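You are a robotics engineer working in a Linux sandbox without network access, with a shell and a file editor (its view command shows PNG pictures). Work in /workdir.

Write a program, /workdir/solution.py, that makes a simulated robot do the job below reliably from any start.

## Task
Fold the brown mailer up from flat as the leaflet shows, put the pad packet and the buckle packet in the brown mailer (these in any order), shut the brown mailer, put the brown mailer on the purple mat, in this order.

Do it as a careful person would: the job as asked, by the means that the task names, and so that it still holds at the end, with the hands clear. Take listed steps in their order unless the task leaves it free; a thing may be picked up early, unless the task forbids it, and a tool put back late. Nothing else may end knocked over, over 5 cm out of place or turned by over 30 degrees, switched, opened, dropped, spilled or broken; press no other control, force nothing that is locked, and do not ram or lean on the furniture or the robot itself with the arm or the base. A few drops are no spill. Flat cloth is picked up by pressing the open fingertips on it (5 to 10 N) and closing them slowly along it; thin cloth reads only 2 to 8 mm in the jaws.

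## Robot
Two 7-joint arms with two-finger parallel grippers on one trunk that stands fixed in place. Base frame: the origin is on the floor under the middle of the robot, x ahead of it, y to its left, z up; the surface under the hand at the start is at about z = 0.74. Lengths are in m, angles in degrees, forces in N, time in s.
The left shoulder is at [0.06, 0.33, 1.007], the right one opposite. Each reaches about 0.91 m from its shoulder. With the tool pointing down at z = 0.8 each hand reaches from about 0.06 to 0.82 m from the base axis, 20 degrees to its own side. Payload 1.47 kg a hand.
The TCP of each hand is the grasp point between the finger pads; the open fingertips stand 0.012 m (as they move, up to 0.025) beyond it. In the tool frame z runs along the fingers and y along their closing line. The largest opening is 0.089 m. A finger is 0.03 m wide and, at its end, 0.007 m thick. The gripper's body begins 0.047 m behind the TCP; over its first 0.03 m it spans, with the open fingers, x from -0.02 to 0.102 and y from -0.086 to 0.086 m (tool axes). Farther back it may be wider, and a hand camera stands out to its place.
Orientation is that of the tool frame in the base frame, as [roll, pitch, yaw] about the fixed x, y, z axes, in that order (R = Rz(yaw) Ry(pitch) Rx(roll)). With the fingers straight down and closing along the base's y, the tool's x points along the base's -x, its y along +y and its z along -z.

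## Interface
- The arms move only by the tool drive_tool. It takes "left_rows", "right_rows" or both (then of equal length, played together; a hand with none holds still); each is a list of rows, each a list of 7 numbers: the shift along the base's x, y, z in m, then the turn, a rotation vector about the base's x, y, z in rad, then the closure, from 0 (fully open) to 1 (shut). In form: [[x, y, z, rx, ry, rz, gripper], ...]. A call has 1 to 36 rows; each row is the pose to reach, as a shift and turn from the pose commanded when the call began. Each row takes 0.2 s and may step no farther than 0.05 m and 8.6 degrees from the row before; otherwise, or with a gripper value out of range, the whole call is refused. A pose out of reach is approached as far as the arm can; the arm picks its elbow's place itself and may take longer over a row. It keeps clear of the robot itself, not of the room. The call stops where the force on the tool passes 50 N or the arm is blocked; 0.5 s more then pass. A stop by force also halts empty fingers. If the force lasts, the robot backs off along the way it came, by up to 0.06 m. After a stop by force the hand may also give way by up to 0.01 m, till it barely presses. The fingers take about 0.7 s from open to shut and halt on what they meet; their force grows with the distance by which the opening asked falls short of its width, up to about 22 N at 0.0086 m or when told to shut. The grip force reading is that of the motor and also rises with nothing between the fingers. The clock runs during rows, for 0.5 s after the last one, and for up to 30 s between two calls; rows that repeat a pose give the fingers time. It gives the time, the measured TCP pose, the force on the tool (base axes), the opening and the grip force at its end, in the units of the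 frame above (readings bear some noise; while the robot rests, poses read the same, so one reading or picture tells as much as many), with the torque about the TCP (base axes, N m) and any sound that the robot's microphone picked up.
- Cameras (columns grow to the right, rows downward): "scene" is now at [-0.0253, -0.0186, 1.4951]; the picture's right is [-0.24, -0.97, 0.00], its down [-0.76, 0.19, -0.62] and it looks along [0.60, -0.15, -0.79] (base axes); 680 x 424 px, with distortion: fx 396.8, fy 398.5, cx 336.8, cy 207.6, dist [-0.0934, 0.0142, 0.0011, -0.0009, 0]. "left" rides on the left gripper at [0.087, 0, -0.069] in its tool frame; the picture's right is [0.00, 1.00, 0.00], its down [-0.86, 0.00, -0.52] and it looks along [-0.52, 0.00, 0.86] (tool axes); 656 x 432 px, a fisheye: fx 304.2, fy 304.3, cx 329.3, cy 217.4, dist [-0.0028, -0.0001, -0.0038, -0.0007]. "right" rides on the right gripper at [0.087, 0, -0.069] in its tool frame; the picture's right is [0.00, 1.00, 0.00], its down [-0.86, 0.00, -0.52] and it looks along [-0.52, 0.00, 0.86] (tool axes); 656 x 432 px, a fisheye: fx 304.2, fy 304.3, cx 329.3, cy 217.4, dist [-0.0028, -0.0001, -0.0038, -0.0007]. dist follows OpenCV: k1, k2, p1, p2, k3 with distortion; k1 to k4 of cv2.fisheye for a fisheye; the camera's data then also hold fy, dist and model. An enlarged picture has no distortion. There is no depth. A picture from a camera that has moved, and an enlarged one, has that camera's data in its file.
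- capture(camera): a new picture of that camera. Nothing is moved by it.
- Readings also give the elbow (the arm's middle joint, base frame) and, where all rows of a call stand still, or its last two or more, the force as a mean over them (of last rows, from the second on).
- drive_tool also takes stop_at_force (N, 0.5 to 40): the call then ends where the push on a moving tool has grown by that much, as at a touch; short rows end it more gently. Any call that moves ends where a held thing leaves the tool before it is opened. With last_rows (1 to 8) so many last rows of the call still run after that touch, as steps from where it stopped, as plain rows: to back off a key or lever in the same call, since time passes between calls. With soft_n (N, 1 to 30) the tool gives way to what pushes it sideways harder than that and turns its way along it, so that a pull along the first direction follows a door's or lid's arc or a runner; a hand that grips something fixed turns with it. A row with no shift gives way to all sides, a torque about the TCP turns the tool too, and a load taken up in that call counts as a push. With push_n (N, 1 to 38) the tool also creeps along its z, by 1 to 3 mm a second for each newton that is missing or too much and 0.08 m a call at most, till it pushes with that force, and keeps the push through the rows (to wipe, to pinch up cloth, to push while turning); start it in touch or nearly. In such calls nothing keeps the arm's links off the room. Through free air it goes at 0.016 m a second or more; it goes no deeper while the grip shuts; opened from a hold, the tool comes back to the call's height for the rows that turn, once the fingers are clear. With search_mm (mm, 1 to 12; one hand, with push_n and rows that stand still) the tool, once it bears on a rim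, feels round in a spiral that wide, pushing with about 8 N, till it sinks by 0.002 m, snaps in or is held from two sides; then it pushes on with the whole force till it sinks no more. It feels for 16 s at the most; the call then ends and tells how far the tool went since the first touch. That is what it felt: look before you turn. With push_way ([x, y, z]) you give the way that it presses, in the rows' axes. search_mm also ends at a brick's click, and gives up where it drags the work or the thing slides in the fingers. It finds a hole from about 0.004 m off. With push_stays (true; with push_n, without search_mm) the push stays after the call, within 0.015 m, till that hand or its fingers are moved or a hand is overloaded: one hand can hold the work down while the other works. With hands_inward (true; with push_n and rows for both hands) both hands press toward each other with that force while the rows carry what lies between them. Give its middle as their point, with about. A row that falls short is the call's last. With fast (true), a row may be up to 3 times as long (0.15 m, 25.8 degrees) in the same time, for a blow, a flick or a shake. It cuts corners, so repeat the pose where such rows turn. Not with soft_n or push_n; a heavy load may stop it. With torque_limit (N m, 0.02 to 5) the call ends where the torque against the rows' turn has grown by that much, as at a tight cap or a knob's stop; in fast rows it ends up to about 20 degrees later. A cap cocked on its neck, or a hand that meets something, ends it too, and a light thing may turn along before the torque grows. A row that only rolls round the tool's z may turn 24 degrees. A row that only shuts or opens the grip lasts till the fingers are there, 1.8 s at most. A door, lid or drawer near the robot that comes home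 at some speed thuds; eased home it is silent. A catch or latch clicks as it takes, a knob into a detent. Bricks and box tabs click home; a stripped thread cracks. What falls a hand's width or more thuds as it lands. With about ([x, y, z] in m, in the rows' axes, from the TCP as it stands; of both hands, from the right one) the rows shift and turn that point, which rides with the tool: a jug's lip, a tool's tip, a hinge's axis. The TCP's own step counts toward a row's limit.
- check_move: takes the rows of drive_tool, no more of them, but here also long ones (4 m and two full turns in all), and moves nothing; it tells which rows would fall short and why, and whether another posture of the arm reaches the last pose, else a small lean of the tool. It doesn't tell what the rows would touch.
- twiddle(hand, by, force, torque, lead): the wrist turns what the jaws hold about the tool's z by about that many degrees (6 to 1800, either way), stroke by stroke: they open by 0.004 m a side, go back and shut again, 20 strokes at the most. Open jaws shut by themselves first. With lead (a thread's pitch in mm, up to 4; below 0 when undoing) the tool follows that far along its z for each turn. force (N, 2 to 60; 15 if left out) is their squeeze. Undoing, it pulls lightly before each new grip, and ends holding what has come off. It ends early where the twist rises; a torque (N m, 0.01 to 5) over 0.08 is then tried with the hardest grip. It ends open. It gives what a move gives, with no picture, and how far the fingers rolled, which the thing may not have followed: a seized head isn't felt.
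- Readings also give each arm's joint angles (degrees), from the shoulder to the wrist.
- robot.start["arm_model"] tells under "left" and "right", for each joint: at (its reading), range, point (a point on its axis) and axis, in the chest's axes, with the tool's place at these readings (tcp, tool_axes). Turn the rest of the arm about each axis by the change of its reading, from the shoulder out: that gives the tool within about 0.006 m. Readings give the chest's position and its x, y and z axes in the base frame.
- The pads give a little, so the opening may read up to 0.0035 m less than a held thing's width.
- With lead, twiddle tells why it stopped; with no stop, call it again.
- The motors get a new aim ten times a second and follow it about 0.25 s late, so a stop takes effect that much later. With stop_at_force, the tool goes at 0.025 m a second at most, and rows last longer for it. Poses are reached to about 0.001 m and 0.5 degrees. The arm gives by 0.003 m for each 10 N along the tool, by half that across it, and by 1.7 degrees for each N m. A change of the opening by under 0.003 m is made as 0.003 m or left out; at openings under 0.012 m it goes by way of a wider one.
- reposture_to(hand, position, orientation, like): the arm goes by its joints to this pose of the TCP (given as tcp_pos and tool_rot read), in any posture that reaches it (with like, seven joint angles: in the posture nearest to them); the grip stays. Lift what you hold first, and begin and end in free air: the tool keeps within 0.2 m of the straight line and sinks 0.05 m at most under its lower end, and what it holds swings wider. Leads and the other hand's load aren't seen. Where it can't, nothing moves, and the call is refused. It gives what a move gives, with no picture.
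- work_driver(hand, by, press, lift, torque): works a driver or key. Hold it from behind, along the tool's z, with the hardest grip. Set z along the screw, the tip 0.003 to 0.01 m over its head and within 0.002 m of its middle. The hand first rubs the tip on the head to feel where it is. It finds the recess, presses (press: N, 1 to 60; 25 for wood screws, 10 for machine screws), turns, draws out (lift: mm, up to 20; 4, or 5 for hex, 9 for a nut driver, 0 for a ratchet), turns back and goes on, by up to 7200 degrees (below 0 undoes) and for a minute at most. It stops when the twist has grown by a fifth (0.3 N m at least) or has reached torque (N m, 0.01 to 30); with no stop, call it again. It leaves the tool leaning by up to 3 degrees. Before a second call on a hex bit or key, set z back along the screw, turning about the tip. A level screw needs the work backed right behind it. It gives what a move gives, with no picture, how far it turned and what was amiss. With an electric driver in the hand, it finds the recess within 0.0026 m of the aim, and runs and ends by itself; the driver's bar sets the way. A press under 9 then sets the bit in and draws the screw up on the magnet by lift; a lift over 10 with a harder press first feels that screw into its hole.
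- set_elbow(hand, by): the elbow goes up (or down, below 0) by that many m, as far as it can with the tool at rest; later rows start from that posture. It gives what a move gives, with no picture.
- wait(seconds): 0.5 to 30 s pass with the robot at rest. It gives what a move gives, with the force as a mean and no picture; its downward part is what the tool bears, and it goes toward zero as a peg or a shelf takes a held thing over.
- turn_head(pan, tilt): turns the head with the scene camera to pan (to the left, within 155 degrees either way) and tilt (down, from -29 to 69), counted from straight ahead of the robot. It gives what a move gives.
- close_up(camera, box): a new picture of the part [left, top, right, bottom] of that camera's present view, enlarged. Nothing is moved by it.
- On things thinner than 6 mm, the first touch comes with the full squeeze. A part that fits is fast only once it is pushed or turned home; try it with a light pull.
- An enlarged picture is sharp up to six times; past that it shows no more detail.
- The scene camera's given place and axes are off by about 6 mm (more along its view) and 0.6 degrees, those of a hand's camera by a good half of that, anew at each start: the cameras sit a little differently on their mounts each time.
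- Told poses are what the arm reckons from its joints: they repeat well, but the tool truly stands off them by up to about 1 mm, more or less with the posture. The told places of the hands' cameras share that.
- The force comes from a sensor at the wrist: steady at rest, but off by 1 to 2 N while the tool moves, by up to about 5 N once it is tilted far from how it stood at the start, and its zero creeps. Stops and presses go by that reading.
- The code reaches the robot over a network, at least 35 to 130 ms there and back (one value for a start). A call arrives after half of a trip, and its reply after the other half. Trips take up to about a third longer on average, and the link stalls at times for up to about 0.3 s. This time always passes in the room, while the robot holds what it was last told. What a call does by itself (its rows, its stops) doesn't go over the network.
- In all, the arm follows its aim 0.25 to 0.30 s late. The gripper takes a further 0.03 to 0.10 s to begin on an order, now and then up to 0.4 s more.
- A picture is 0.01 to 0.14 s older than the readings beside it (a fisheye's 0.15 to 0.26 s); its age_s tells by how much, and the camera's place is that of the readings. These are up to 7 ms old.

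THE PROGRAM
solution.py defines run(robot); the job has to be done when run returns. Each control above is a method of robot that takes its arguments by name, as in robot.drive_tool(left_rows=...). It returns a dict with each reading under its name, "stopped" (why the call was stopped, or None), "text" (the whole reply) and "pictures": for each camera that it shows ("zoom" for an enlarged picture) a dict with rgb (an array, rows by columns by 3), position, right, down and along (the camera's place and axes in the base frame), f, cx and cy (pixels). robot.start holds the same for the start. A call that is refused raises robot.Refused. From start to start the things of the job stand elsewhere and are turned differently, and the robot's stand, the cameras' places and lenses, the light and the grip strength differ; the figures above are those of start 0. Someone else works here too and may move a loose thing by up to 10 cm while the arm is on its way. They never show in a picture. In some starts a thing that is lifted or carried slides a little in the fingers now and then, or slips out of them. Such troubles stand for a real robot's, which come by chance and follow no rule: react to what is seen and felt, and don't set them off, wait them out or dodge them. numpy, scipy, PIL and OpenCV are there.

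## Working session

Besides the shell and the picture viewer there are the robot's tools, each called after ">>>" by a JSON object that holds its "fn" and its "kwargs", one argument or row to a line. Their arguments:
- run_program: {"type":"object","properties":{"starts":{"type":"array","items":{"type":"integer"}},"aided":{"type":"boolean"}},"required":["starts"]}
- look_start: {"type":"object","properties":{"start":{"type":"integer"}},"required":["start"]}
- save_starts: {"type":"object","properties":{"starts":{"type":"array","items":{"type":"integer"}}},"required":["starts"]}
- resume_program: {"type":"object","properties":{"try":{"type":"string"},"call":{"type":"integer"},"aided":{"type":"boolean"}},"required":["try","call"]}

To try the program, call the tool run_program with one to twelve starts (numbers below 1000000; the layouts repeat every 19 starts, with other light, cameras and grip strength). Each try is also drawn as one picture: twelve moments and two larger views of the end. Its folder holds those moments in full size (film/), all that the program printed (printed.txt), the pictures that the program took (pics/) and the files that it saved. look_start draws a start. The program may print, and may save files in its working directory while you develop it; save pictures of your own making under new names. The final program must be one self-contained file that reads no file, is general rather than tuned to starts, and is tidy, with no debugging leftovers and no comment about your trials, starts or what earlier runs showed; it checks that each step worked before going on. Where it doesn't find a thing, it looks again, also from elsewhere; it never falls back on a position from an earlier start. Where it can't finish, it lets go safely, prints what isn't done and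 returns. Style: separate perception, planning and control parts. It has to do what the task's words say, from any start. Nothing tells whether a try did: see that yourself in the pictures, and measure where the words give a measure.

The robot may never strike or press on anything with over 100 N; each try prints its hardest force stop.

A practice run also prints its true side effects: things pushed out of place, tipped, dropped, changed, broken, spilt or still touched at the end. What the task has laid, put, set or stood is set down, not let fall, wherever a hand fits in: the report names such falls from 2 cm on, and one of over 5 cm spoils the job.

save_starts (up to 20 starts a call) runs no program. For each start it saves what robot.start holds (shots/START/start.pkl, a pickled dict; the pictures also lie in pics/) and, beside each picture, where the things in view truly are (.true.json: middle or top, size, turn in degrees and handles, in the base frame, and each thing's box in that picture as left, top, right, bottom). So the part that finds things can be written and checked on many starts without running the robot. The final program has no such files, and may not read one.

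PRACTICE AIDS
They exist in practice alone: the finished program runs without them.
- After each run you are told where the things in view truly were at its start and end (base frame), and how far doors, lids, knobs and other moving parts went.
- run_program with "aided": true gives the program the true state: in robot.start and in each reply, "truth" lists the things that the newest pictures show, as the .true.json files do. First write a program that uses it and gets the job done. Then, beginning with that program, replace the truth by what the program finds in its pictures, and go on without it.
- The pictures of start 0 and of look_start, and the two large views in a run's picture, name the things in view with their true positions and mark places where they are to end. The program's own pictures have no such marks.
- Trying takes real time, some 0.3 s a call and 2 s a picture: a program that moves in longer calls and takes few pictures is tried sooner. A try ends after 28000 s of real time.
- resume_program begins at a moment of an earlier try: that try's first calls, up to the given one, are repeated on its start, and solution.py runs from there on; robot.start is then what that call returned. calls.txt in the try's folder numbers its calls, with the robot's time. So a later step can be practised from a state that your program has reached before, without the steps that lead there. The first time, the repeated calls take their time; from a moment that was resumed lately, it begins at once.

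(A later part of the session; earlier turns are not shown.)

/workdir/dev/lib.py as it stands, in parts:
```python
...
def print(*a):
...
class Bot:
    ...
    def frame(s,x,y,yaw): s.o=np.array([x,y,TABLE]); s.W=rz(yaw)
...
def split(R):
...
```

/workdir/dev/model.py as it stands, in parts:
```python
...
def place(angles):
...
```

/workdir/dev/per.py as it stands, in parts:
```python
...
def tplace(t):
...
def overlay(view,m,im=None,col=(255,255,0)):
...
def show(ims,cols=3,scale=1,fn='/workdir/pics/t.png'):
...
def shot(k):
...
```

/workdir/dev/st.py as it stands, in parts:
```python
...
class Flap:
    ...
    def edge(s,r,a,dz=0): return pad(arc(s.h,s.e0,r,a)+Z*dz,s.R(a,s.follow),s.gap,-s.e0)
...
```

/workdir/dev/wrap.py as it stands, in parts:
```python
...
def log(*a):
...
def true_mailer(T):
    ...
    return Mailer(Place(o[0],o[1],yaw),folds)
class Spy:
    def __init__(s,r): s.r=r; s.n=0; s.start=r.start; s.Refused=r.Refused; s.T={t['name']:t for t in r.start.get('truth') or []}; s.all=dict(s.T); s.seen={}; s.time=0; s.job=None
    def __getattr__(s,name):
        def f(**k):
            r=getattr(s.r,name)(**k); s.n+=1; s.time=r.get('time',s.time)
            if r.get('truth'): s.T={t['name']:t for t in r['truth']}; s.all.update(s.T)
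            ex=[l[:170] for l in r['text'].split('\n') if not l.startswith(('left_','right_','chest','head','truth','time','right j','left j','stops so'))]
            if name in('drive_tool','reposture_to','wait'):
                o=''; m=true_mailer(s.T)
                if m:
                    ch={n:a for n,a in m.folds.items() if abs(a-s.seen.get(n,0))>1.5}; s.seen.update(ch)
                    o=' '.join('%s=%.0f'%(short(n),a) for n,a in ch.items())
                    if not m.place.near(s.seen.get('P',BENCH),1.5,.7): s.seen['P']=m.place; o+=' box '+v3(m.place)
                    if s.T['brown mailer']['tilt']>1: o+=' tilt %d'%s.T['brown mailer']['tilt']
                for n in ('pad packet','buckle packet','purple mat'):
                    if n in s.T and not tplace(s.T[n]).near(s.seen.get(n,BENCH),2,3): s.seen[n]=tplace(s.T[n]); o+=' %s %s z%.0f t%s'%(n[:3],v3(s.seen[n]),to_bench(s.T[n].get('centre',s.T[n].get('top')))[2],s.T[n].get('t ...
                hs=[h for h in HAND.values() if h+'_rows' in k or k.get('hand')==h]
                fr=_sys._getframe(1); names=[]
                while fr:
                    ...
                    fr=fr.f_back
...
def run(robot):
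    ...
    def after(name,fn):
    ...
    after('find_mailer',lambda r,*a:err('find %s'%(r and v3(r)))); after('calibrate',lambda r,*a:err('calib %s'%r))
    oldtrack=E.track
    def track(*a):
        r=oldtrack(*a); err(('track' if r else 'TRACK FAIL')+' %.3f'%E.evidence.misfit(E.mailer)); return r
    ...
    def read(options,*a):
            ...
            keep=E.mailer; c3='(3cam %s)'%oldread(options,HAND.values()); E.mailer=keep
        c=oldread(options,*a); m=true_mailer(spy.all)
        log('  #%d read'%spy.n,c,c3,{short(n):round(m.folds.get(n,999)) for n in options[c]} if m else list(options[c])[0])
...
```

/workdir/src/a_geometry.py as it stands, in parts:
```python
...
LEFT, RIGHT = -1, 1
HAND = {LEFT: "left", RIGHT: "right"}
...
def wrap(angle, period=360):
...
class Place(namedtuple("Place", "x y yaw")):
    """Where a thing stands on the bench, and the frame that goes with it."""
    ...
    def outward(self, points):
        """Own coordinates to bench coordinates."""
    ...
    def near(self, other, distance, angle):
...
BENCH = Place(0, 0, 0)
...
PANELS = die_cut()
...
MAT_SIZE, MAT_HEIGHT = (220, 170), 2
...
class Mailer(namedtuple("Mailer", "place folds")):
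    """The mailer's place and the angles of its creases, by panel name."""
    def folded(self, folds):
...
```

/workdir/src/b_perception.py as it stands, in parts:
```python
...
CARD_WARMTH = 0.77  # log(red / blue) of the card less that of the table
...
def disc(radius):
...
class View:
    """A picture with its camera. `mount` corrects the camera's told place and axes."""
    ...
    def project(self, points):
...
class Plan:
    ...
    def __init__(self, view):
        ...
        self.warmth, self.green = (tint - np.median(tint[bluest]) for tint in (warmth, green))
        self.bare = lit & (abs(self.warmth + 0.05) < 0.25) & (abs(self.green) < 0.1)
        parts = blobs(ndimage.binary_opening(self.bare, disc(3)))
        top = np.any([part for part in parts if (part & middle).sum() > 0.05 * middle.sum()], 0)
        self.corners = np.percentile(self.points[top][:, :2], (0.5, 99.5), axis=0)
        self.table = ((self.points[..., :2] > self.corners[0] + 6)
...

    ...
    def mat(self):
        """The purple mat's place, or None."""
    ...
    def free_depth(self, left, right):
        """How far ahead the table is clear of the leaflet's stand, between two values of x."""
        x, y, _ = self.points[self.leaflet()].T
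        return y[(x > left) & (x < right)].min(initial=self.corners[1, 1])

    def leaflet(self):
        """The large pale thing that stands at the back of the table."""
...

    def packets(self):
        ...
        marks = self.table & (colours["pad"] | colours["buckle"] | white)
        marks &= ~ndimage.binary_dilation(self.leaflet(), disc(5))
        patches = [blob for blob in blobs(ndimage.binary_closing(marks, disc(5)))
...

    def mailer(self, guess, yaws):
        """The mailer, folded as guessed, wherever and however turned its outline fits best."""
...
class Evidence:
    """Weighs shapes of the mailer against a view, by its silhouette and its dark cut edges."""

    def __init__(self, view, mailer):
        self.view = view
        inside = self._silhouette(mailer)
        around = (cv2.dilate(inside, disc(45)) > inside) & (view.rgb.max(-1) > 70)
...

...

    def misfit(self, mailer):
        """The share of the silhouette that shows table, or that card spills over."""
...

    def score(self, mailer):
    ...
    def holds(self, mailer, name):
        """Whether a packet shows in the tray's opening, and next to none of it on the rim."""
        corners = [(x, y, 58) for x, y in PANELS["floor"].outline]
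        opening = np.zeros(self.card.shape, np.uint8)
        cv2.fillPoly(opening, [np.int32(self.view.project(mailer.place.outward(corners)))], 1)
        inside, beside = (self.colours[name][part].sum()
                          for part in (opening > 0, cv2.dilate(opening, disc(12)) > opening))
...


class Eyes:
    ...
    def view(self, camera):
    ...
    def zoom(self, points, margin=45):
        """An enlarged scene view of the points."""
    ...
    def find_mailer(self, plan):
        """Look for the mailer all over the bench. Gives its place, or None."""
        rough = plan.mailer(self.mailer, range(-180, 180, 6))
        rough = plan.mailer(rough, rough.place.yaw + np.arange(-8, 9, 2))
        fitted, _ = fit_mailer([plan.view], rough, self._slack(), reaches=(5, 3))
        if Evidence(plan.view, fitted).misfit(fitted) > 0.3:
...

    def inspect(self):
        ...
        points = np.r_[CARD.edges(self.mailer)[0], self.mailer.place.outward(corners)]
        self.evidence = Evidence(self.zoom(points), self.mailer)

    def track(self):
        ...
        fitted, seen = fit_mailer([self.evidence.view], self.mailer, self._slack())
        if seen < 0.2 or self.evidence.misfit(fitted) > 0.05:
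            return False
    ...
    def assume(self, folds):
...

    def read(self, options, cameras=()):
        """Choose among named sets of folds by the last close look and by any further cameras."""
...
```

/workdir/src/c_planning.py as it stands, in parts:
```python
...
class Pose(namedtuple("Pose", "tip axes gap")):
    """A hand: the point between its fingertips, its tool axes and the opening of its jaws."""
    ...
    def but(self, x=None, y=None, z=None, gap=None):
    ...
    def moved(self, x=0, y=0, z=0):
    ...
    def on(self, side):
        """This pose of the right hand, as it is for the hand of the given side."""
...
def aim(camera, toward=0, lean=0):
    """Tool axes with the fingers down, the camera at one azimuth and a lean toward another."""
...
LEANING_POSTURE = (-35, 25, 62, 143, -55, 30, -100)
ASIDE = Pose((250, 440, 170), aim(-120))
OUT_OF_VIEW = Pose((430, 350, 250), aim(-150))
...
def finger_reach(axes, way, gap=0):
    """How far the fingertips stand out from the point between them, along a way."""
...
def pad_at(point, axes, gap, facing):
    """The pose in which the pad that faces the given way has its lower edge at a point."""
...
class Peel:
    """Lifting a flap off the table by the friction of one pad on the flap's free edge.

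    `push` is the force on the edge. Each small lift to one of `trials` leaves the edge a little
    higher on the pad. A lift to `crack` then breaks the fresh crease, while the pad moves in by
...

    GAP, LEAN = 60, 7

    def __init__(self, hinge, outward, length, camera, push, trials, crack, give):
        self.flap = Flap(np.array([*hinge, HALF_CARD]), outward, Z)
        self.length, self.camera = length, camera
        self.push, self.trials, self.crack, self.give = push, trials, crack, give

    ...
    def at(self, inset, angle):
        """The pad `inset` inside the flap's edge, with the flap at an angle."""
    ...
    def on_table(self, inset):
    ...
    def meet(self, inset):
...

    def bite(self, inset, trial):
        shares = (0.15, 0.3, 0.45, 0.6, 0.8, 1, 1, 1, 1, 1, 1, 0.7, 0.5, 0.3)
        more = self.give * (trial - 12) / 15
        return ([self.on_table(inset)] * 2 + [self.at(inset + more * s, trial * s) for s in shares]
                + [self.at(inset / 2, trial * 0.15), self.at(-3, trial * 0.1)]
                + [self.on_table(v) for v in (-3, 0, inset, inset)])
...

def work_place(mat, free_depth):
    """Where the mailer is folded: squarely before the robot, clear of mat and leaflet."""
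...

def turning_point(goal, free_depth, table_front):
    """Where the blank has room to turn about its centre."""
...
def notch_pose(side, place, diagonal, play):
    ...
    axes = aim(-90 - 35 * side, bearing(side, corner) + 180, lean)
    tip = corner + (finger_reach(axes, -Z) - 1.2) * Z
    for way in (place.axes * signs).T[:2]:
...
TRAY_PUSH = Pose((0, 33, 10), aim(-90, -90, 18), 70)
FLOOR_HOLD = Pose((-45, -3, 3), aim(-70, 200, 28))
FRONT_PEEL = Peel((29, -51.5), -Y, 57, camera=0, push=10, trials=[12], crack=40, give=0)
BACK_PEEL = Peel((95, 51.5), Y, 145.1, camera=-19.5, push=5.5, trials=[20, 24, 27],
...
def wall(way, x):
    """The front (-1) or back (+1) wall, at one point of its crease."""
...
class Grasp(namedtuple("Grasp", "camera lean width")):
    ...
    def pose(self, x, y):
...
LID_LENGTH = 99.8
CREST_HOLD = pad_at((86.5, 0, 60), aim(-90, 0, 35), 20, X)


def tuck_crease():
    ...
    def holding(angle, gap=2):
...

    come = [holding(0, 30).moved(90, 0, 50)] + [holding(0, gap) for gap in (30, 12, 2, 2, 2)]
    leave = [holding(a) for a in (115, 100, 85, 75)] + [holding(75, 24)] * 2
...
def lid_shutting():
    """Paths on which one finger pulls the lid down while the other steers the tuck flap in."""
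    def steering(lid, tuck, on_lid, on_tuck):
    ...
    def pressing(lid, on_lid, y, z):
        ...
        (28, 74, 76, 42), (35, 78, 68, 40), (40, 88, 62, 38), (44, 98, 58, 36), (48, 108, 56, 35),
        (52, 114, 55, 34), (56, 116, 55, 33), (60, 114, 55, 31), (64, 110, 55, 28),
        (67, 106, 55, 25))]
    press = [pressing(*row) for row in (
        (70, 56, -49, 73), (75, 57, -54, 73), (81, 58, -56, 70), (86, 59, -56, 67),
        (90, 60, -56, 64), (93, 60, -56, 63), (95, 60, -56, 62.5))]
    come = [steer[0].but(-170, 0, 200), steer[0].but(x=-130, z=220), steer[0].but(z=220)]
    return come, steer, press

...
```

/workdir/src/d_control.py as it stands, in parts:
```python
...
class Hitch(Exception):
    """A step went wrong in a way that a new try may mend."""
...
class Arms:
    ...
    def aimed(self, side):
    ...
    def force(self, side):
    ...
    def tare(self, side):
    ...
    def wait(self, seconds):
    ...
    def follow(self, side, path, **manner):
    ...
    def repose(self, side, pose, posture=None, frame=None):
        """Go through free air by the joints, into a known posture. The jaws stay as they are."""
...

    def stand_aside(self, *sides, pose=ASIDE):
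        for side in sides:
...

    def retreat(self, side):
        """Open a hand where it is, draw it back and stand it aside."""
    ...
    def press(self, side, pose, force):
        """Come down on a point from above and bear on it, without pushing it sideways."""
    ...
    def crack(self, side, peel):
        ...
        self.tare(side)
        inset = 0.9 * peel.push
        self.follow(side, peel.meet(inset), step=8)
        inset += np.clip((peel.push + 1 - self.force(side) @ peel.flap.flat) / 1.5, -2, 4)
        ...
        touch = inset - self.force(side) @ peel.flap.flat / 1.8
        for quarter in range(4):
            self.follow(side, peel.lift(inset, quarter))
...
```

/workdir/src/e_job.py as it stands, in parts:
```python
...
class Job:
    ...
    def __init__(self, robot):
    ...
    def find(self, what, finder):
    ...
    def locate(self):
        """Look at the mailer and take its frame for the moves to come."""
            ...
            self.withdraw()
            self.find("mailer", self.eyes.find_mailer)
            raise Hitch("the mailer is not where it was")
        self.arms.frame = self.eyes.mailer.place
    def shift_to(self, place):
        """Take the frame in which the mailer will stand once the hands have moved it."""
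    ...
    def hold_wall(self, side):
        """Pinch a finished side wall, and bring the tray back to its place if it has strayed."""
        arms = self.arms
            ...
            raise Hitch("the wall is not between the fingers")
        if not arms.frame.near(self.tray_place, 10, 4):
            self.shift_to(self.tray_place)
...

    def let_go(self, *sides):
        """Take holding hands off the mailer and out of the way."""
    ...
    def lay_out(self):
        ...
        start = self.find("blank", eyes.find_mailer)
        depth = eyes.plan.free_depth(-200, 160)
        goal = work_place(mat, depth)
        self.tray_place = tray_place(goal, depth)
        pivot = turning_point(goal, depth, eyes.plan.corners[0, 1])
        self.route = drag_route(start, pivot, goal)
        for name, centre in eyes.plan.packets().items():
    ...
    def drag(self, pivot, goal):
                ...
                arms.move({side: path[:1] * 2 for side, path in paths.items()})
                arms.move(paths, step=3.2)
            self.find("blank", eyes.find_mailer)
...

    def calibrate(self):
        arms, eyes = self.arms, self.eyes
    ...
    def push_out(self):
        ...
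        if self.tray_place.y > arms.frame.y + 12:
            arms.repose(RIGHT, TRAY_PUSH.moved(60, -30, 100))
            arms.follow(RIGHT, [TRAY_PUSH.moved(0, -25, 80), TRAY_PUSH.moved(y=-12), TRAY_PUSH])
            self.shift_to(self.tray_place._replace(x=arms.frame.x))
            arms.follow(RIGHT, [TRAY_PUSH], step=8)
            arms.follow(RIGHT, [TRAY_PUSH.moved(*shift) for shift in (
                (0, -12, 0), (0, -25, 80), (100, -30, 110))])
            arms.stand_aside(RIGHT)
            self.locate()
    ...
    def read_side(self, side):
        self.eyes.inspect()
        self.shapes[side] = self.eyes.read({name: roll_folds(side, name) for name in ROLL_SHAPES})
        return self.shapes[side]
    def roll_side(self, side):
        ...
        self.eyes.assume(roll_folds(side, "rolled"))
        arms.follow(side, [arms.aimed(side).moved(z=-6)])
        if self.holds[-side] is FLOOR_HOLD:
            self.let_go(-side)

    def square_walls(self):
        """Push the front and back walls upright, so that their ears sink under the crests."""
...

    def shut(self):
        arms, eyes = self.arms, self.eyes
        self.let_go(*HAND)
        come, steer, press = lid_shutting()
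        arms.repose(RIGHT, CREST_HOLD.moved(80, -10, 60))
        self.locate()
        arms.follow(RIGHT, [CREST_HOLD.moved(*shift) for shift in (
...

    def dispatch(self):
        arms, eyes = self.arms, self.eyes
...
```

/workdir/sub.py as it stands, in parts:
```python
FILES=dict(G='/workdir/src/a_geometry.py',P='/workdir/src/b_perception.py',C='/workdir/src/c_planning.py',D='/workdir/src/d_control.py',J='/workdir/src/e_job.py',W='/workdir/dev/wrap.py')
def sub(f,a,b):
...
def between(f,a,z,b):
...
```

```bash
cd /workdir && cat >> dev/per.py <<'EOF'
_w=open('/workdir/dev/wrap.py').read(); exec(_w[_w.index('TN={'):_w.index('class Spy')])
def load(f):
    d=pickle.load(open(f,'rb')); cam=f.split('_')[-1][:-4]; cam='scene' if cam=='zoom' else cam
    return View(d['pic'],cam,d['mounts'][cam]),Mailer(Place(*d['place']),d['folds']),true_mailer(d['all']),d
EOF
python3 - <<'EOF'
exec(open('/workdir/dev/per.py').read())
ims=[]
for f in ('289_zoom','300_zoom','301_left','302_right'):
    v,m,t,d=load(f'runs/065_start9/{f}.pkl'); ims.append(overlay(v,t))
    e=Evidence(v,m); print(f,[(a,round(e.score(m.folded({'lid':a})),1)) for a in (30,50,60,70,74,78,82,86,90,92)])
show(ims,2)
EOF
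```

```text
289_zoom [(30, np.float32(102.7)), (50, np.float32(89.1)), (60, np.float32(87.5)), (70, np.float32(88.0)), (74, np.float32(88.2)), (78, np.float32(87.9)), (82, np.float32(86.4)), (86, np.float32(86.6)), (90, np.float32(85.7)), (92, np.float32(85.1))]
300_zoom [(30, np.float32(83.9)), (50, np.float32(100.8)), (60, np.float32(101.5)), (70, np.float32(101.2)), (74, np.float32(102.4)), (78, np.float32(101.1)), (82, np.float32(99.7)), (86, np.float32(98.0)), (90, np.float32(98.0)), (92, np.float32(98.0))]
301_left [(30, np.float32(29.2)), (50, np.float32(30.9)), (60, np.float32(31.3)), (70, np.float32(31.6)), (74, np.float32(32.7)), (78, np.float32(32.9)), (82, np.float32(33.8)), (86, np.float32(32.9)), (90, np.float32(33.1)), (92, np.float32(32.9))]
302_right [(30, np.float32(30.5)), (50, np.float32(33.3)), (60, np.float32(33.8)), (70, np.float32(34.0)), (74, np.float32(35.5)), (78, np.float32(35.7)), (82, np.float32(36.2)), (86, np.float32(36.0)), (90, np.float32(36.5)), (92, np.float32(36.5))]
```

View /workdir/pics/t.png

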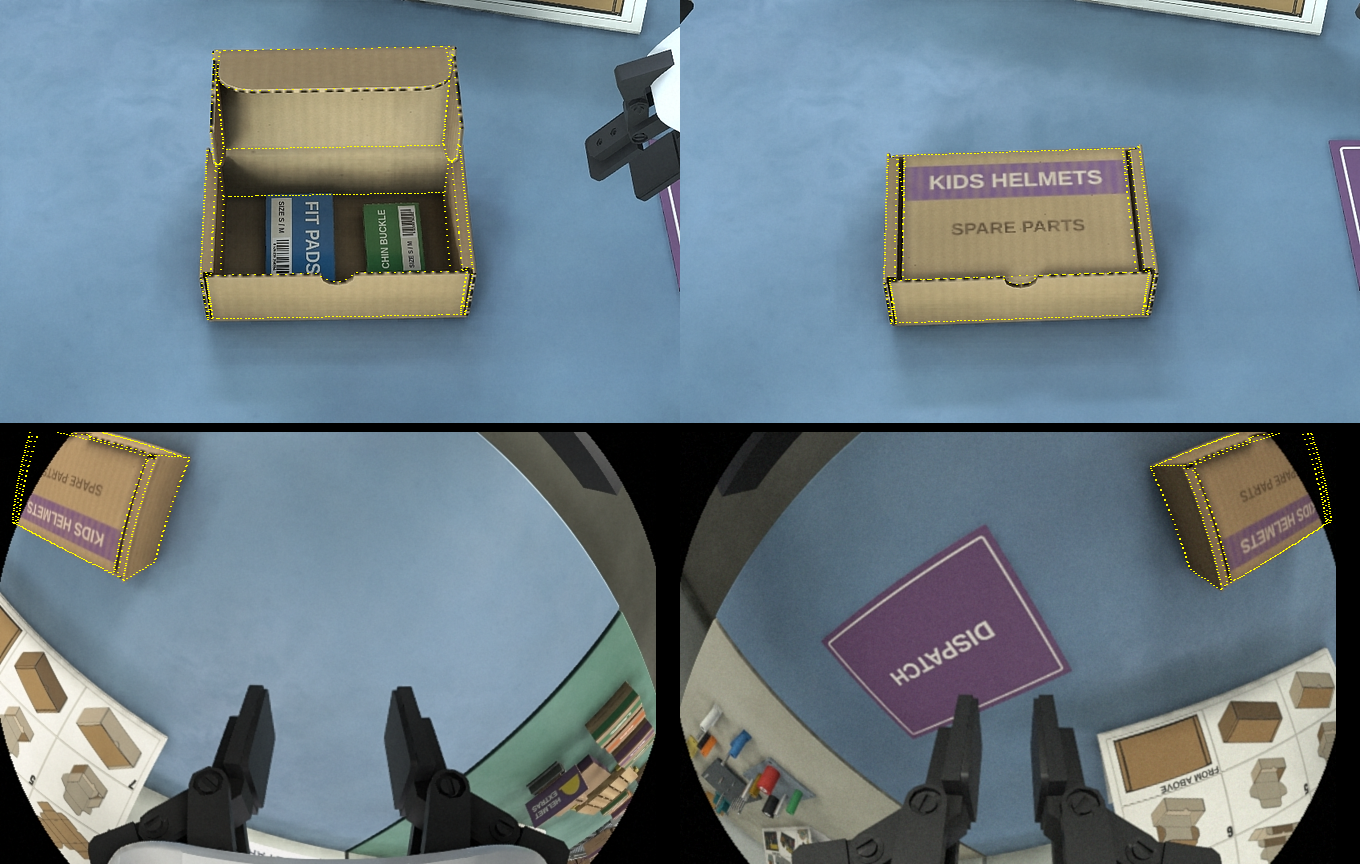

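```bash
cd /workdir && ./ed <<'EOF'
sub('P','''        dark = cv2.morphologyEx''','''        self.paper = (warmth < CARD_WARMTH - 0.25) & (light > np.median(light[table]) + 0.1)
        dark = cv2.morphologyEx''')
sub('P','''        return ((int(self.card[inside].sum()) - int(self.bare[inside].sum())) / 400
                + (dashes - 0.08).sum())''','''        covered = int(self.card[inside].sum()) - int((self.bare | self.paper)[inside].sum())
        return covered / 400 + (dashes - 0.08).sum()''')
EOF
cat > dev/e6.py <<'EOF'
exec(open('/workdir/dev/per.py').read())
import re,os
for r in sorted(glob.glob('runs/060_*')+glob.glob('runs/065_*')):
    out=[]
    for l in open(r+'/log.txt'):
        mm=re.match(r"  #(\d+) read (\d+) .*\{'back': (\d+)",l)
        if not mm: continue
        n=int(mm.group(1)); fs=[f for f in sorted(glob.glob(r+'/*_zoom.pkl')) if int(os.path.basename(f)[:3])<=n]
        v,m,t,d=load(fs[-1]); e=Evidence(v,m)
        if 'back wall' in d['step']: m=m.folded({'left back ear':-30,'right back ear':-30})
        b=max(range(64,101,2),key=lambda a:e.score(m.folded({'back':a,'lid':0})))
        bl=max([(b-k*2+j,k*3) for k in range(0,5) for j in (-2,0,2)],key=lambda a:e.score(m.folded({'back':a[0],'lid':a[1]})))
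        f=max(range(64,101,2),key=lambda a:e.score(m.folded({'back':b,'front':a})))
        out.append('%s/%d/%d+%d(%.0f+%.0f) f%d(%.0f)'%(mm.group(2),b,*bl,t.folds['back'],t.folds['lid'],f,t.folds['front']))
    print(r[5:],' | '.join(out))
EOF
time python3 dev/e6.py
```

```text
060_start1 92/92/82+12(88+2) f72(77) | 78/78/76+3(76+1) f80(81) | 82/82/82+0(80+1) f80(80) | 84/84/84+0(82+1) f84(84) | 86/88/78+12(86+1) f86(85)
060_start13 84/84/84+0(82+1) f74(76) | 98/98/98+0(97+1) f76(75) | 80/80/80+0(80+0) f80(80) | 82/82/80+3(82+0) f84(82) | 92/92/92+0(91+0) f92(90)
060_start17 92/92/90+3(88+2) f70(78) | 78/78/76+3(76+1) f82(82) | 64/82/82+0(80+1) f82(82) | 88/90/80+12(88+1) f86(85)
060_start18 90/90/82+12(87+2) f76(82) | 76/76/72+6(74+1) f80(81) | 80/80/72+12(80+1) f82(80) | 88/88/86+3(87+1) f86(84)
060_start3 
060_start7 92/92/92+0(87+2) f76(82) | 78/78/68+12(76+1) f82(81) | 82/82/82+0(80+1) f82(81) | 86/86/84+3(85+1) f88(87)
060_start8 92/92/90+3(89+2) f74(78) | 76/78/78+0(76+1) f82(81) | 64/80/72+12(80+1) f82(81) | 72/86/78+12(86+1) f86(84)
060_start9 92/92/92+0(89+2) f74(78) | 76/76/72+6(76+1) f82(82) | 80/80/76+6(80+1) f82(81) | 88/88/78+12(86+1) f86(85)
065_start0 98/100/92+9(88+11) f68(76) | 84/84/74+12(76+9) f80(81) | 88/88/88+0(80+9) f82(81) | 92/94/84+12(85+11) f92(92)
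065_start13 92/94/84+12(88+3) f74(79) | 78/78/68+12(74+3) f82(80) | 82/82/78+6(80+3) f82(80) | 92/92/92+0(89+3) f94(92)
065_start14 92/92/88+6(89+2) f74(78) | 78/78/72+9(77+1) f82(81) | 82/82/80+3(80+1) f82(81) | 92/92/90+3(90+2) f92(90)
065_start15 92/92/90+3(88+2) f72(80) | 76/76/74+3(75+1) f82(82) | 80/80/76+6(80+1) f84(82) | 90/90/90+0(88+1) f92(91)
065_start3 
065_start7 96/96/88+9(90+4) f68(71) | 80/80/78+3(77+3) f82(81) | 84/98/92+12(81+3) f82(81) | 94/94/94+0(90+4) f88(87)
065_start8 92/92/92+0(88+2) f72(77) | 78/78/78+0(77+1) f80(80)
065_start9 92/92/90+3(89+2) f76(78) | 78/78/76+3(76+1) f82(81) | 82/82/72+12(80+1) f82(81) | 88/88/80+12(88+1) f90(89)
real	0m17.658s
user	0m17.482s
sys	0m0.190s
```

```bash
cd /workdir && ./ed <<'EOF'
# --- peel force trimming
between('C',"    `push` is the force on the edge.","    GAP, LEAN",'''    Each of the `bites`, a small lift with a given force on the edge, leaves the edge a little
    higher on the pad. A lift to `crack` with the force `push` then breaks the fresh crease, while
    the pad moves in by `give` to follow a flap that bends.
    """

''')
sub('C',"camera, push, trials, crack, give):","camera, bites, crack, push, give):")
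sub('C',"self.push, self.trials, self.crack, self.give = push, trials, crack, give","self.bites, self.crack, self.push, self.give = bites, crack, push, give")
between('C',"FRONT_PEEL = ","ROLL_SHAPES",'''FRONT_PEEL = Peel((29, -51.5), -Y, 57, camera=0, bites=[(12, 11)], crack=40, push=10, give=0)
BACK_PEEL = Peel((95, 51.5), Y, 145.1, camera=-19.5, bites=[(20, 6.5), (24, 5.5), (27, 5.5)],
                 crack=40, push=4.2, give=3)
SIDE_PEEL = {side: Peel((88.2 * side, -27), side * X, 119.3, camera=-90, bites=[(14, 5)],
                        crack=44, push=4, give=4) for side in HAND}
''')
between('D',"        inset = 0.9 * peel.push\n","        for quarter in range(4):",'''        inset = peel.bites[0][1] - 1.6
        self.follow(side, peel.meet(inset), step=8)
        for angle, push in peel.bites:
            inset += np.clip((push - self.force(side) @ peel.flap.flat) / 1.6, -2, 4)
            self.follow(side, peel.bite(inset, angle))
        touch = inset - self.force(side) @ peel.flap.flat / 1.8
        inset = min(inset, touch + peel.push / 1.6)
''')
sub('C','''    def bite(self, inset, trial):
        shares = (0.15, 0.3, 0.45, 0.6, 0.8, 1, 1, 1, 1, 1, 1, 0.7, 0.5, 0.3)
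        more = self.give * (trial - 12) / 15
        return ([self.on_table(inset)] * 2 + [self.at(inset + more * s, trial * s) for s in shares]
                + [self.at(inset / 2, trial * 0.15), self.at(-3, trial * 0.1)]''','''    def bite(self, inset, angle):
        shares = (0.15, 0.3, 0.45, 0.6, 0.8, 1, 1, 1, 1, 1, 1, 0.7, 0.5, 0.3)
        more = self.give * (angle - 12) / 17
        return ([self.on_table(inset)] * 2 + [self.at(inset + more * s, angle * s) for s in shares]
                + [self.at(inset / 2, angle * 0.15), self.at(-3, angle * 0.1)]''')
# --- places
between('C',"def work_place(","def turning_point(",'''def work_place(mat, free_depth, table_front):
    """Where the blank is folded: squarely before the robot, clear of mat and leaflet.

    On a far table its front wall overhangs well, so that no pad catches on the table's edge.
    """
    y = min(460, free_depth - 282)
    if table_front > 320:
        y = np.clip(y, table_front + 66, table_front + 88)
    return Place(min(0, mat.x - MAT_SIZE[0] / 2 - 235), y, 0)


def tray_place(free_depth):
    """With its lid up the tray needs less room, and can stand where the arms are not cramped."""
    return Place(0, min(460, free_depth - 205), 0)


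''')
sub('J','''        depth = eyes.plan.free_depth(-200, 160)
        goal = work_place(mat, depth)
        self.tray_place = tray_place(goal, depth)
        pivot = turning_point(goal, depth, eyes.plan.corners[0, 1])
''','''        depth, front = eyes.plan.free_depth(-200, 160), eyes.plan.corners[0, 1]
        goal = work_place(mat, depth, front)
        pivot = turning_point(goal, depth, front)
        self.tray_place = tray_place(depth)
''')
sub('C',"(finger_reach(axes, -Z) - 1.2)","(finger_reach(axes, -Z) - 0.9)")
sub('J',"step=3.2","step=3")
# --- aside follows the mailer
sub('C',"ASIDE = Pose((250, 440, 170), aim(-120))","ASIDE = Pose((250, -20, 170), aim(-120))")
between('D',"    def stand_aside(","    def retreat(",'''    def stand_aside(self, *sides):
        """Wait beside the mailer, or out of the head's view while working in the bench frame."""
        if self.frame is BENCH:
            self.clear_view(*sides)
        else:
            self._wait_at(sides, ASIDE, self.frame._replace(yaw=0))

    def clear_view(self, *sides):
        self._wait_at(sides, OUT_OF_VIEW, BENCH)

    def _wait_at(self, sides, pose, frame):
        for side in sides:
            if np.linalg.norm(self.aims[side].tip - frame.outward(pose.on(side).tip)) > 10:
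                self.repose(side, pose.on(side), frame=frame)

''')
s=open(FILES['J']).read()
import re
s=re.sub(r"arms\.stand_aside\(([^()]*), pose=OUT_OF_VIEW\)",r"arms.clear_view(\1)",s); open(FILES['J'],'w').write(s)
sub('J','''            arms.repose(RIGHT, TRAY_PUSH.moved(60, -30, 100))
            arms.follow(RIGHT, [TRAY_PUSH.moved(0, -25, 80), TRAY_PUSH.moved(y=-12), TRAY_PUSH])
            self.shift_to(self.tray_place._replace(x=arms.frame.x))
            arms.follow(RIGHT, [TRAY_PUSH], step=8)
            arms.follow(RIGHT, [TRAY_PUSH.moved(*shift) for shift in (
                (0, -12, 0), (0, -25, 80), (100, -30, 110))])
''','''            come = [TRAY_PUSH.moved(*shift) for shift in ((100, -30, 110), (0, -25, 80), (0, -12, 0))]
            arms.follow(RIGHT, come + [TRAY_PUSH])
            self.shift_to(self.tray_place._replace(x=arms.frame.x))
            arms.follow(RIGHT, [TRAY_PUSH], step=8)
            arms.follow(RIGHT, come[::-1])
''')
# --- settle
between('J',"        if not arms.frame.near(self.tray_place, 10, 4):","    def let_go(",'''        self.settle(side, 4)

    def settle(self, side, depth):
        """Bear down on a pinched wall, after drawing the tray to its place if it has strayed."""
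        arms, grip = self.arms, self.holds[side].on(side)
        if -side not in self.holds and not arms.frame.near(self.tray_place, 10, 3.5):
            self.shift_to(self.tray_place)
            arms.follow(side, [grip], step=6, swing=2)
        arms.follow(side, [grip.moved(z=-depth)])

''')
sub('J','"""Pinch a finished side wall, and bring the tray back to its place if it has strayed."""','"""Pinch a finished side wall."""')
sub('J','''        arms.follow(side, [arms.aimed(side).moved(z=-6)])
        if self.holds[-side] is FLOOR_HOLD:
            self.let_go(-side)
''','''        if self.holds[-side] is FLOOR_HOLD:
            self.let_go(-side)
        self.settle(side, 6)
''')
# --- tracking, leaflet backdrop
sub('P',"self.evidence.misfit(fitted) > 0.05","self.evidence.misfit(fitted) > 0.12")
sub('P',"    def __init__(self, view, mailer):\n        self.view = view\n        inside","    def __init__(self, view, mailer, leaflet=()):\n        self.view = view\n        inside")
sub('P','''        self.paper = (warmth < CARD_WARMTH - 0.25) & (light > np.median(light[table]) + 0.1)
''','''        self.paper = (self._hull(leaflet) > 0) & (warmth < CARD_WARMTH - 0.25)
        self.paper &= light > np.median(light[table])
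''')
sub('P','''    def misfit(self, mailer):''','''    def _hull(self, points):
        mask = np.zeros(self.view.warmth.shape, np.uint8)
        if len(points):
            cv2.fillConvexPoly(mask, cv2.convexHull(np.int32(self.view.project(points))), 1)
        return mask

    def misfit(self, mailer):''')
sub('P','''        corners = [(x, y, 58) for x, y in PANELS["floor"].outline]
        opening = np.zeros(self.card.shape, np.uint8)
        cv2.fillPoly(opening, [np.int32(self.view.project(mailer.place.outward(corners)))], 1)
''','''        opening = self._hull(mailer.place.outward([(x, y, 58) for x, y in PANELS["floor"].outline]))
''')
sub('P',"self.evidence = Evidence(self.zoom(points), self.mailer)","self.evidence = Evidence(self.zoom(points), self.mailer, self.plan.points[self.plan.leaflet])")
sub('P',"& (abs(self.green) < 0.1)\n\n    def centre_of","& (abs(self.green) < 0.1)\n        self.leaflet = self._leaflet()\n\n    def centre_of")
sub('P',"self.points[self.leaflet()].T","self.points[self.leaflet].T")
sub('P',"    def leaflet(self):","    def _leaflet(self):")
sub('P',"binary_dilation(self.leaflet(), disc(5))","binary_dilation(self.leaflet, disc(5))")
sub('P','''        rough = plan.mailer(self.mailer, range(-180, 180, 6))
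''','''        most = 78 if self.mailer.folds.get("lid", 0) > 20 else 180
        rough = plan.mailer(self.mailer, wrap(self.mailer.place.yaw + np.arange(-most, most, 6)))
''')
sub('P','''        """Look for the mailer all over the bench. Gives its place, or None."""''','''        """Look for the mailer all over the bench. Gives its place, or None.

        Once its lid is down it looks the same from behind, so it is then taken not to have turned.
        """''')
between('P',"    def read(self, options, cameras=()):","    def calibrate(",'''    def read(self, options):
        """Choose among named sets of folds by the last close look."""
        choice = max(options, key=lambda key: self.evidence.score(self.mailer.folded(options[key])))
        self.assume(options[choice])
        return choice

    def read_fold(self, name, low, high, step):
        return self.read({angle: {name: angle} for angle in range(low, high + 1, step)})

    def read_lid(self, camera):
        """The angles of the lid and its tuck flap, from the mailer's outline in a side view."""
        look = Evidence(self.view(camera), self.mailer)
        options = [{"lid": lid, "tuck": tuck} for tuck in (88, 40) for lid in range(90, 20, -3)]
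        self.assume(min(options, key=lambda folds: look.misfit(self.mailer.folded(folds))))
        return self.mailer.folds["lid"], self.mailer.folds["tuck"]

''')
# --- shut
sub('C',"(52, 114, 55, 34), (56, 116, 55, 33), (60, 114, 55, 31), (64, 110, 55, 28),\n        (67, 106, 55, 25))]\n    press = [pressing(*row) for row in (","(51, 116, 55, 34), (51, 118, 55, 34), (51, 118, 55, 34))]\n    enter = [steering(*row) for row in (\n        (54, 119, 55, 33), (57, 119, 55, 32), (60, 117, 55, 31), (64, 112, 55, 28),\n        (67, 106, 55, 25))] + [pressing(70, 56, -49, 73), pressing(75, 57, -54, 73)]\n    press = [pressing(*row) for row in (")
sub('C',"""        (70, 56, -49, 73), (75, 57, -54, 73), (81, 58, -56, 70), (86, 59, -56, 67),
        (90, 60, -56, 64), (93, 60, -56, 63), (95, 60, -56, 62.5))]""","""        (81, 58, -56, 70), (86, 59, -56, 67), (90, 60, -56, 64), (93, 60, -56, 63),
        (95, 60, -56, 62.5))]""")
sub('C',"    return come, steer, press","    leave = [press[-1].moved(z=10), press[-1].but(z=175), press[-1].but(x=-170, z=175)]\n    return come, steer, enter, press, leave")
sub('C',"CREST_HOLD = pad_at((86.5, 0, 60), aim(-90, 0, 35), 20, X)\n","CREST_HOLD = pad_at((86.5, 0, 60), aim(-90, 0, 35), 20, X)\nSIDE_LOOK = Pose((160, 30, 40), aim(-90))\n")
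between('J',"        come, steer, press = lid_shutting()","    def dispatch(",'''        come, steer, enter, press, leave = lid_shutting()
        arms.repose(RIGHT, CREST_HOLD.moved(80, -10, 60))
        self.locate()
        arms.follow(RIGHT, [CREST_HOLD.moved(*shift) for shift in (
            (30, -10, 50), (5, 0, 12), (0, 0, 3), (0, 0, 0), (0, 0, -3), (0, -1, -6))])
        self.holds[RIGHT] = CREST_HOLD
        arms.repose(LEFT, come[0])
        arms.follow(LEFT, come)
        arms.tare(LEFT)
        arms.follow(LEFT, steer, step=10)
        arms.follow(LEFT, enter, step=2.5)
        jammed = arms.force(LEFT)[2] > 13
        if not jammed:
            arms.follow(LEFT, press)
            arms.wait(3)
        arms.follow(LEFT, leave[jammed:])
        arms.stand_aside(LEFT)
        self.let_go(*HAND)
        eyes.assume({"lid": 35, "tuck": 72} if jammed else {"lid": 90, "tuck": 88})
        self.locate()
        arms.follow(RIGHT, [SIDE_LOOK] * 3)
        lid, tuck = eyes.read_lid("right")
        arms.stand_aside(RIGHT)
        if jammed or min(lid, tuck) < 84:
            raise Hitch("the lid is not shut")

''')
sub('J','''    def shut(self):
        arms, eyes = self.arms, self.eyes
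''','''    def shut(self):
        arms, eyes = self.arms, self.eyes
        if not eyes.mailer.place.near(self.tray_place, 14, 8):
            self.let_go(*HAND)
            self.hold_wall(RIGHT)
''')
sub('C',"come = [holding(0, 30).moved(90, 0, 50)] + [holding(0, gap) for gap in (30, 12, 2, 2, 2)]","come = [holding(0, 70).moved(90, 0, 50)] * 2 + [holding(0, gap) for gap in (70, 12, 2, 2, 2)]")
sub('J','''            self.find("mailer", self.eyes.find_mailer)
            raise''','''            self.arms.frame = self.find("mailer", self.eyes.find_mailer)
            raise''')
between('W',"        c3=''\n","        c=oldread","")
sub('W',"c,c3,","c,")
sub('W',"    oldtrack=E.track\n","    after('read_lid',lambda r,*a:log('  #%d lid'%spy.n,r,true_mailer(spy.all) and true_mailer(spy.all).folds['lid']))\n    oldtrack=E.track\n")
EOF
grep -n "def lock_side" -B14 -A24 src/e_job.py | head -5; python3 - <<'EOF'
exec(open('/workdir/dev/per.py').read())
for k in range(19):
    s,T=shot(k); print(k,*['%s(%.0f,%.0f,%.0f)'%(n[:3],*tplace(T[n])) for n in ('purple mat','brown mailer','pad packet','buckle packet') if n in T])
EOF
```

```text
306-        self.settle(side, 6)
307-
308-    def square_walls(self):
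309-        """Push the front and back walls upright, so that their ears sink under the crests."""
310-        arms, eyes = self.arms, self.eyes
0 pur(450,620,0) bro(86,697,-178) pad(-122,518,10) buc(-209,478,85)
1 pur(450,570,0) bro(129,477,-7) pad(-91,698,151) buc(-200,773,-169)
2 pur(300,620,0) bro(-60,537,33) pad(-338,519,-65) buc(-360,717,127)
3 pur(400,570,0) bro(86,482,-4) pad(-319,478,-36) buc(-158,668,34)
4 pur(400,570,0) bro(103,525,44) pad(-155,503,54) buc(-331,703,-121)
5 pur(400,520,0) bro(47,467,-46) pad(-221,531,-81) buc(-162,381,1)
6 pur(350,570,0) bro(-32,514,21) pad(-315,437,-57) buc(-302,588,63)
7 pur(450,620,0) bro(83,567,27) pad(-209,835,-62) buc(-330,601,-50)
8 pur(450,470,0) bro(156,430,30) pad(-150,345,94) buc(-197,550,54)
9 pur(350,470,0) bro(76,458,71) pad(-307,355,112) buc(-280,640,-136)
10 pur(350,570,0) bro(-19,483,-13) pad(-320,728,15) buc(-427,710,-87)
11 pur(350,570,0) bro(35,520,-28) pad(-342,529,131) buc(-247,420,-39)
12 pur(400,620,0) bro(-97,617,-61) pad(-332,526,-112) buc(-319,775,-47)
13 pur(450,520,0) bro(43,478,-80) pad(-207,414,-10) buc(-192,575,29)
14 pur(350,570,0) bro(29,576,-44) pad(-236,738,-94) buc(-221,584,53)
15 pur(400,520,0) bro(28,533,-89) pad(-221,620,-12) buc(-176,448,57)
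16 pur(300,570,0) bro(-54,539,44) pad(-433,469,43) buc(-309,477,50)
17 pur(400,470,0) bro(-23,422,-23) pad(-306,326,117) buc(-149,641,-74)
18 pur(450,570,0) bro(87,606,-134) pad(-100,736,-106) buc(-179,585,-62)
```

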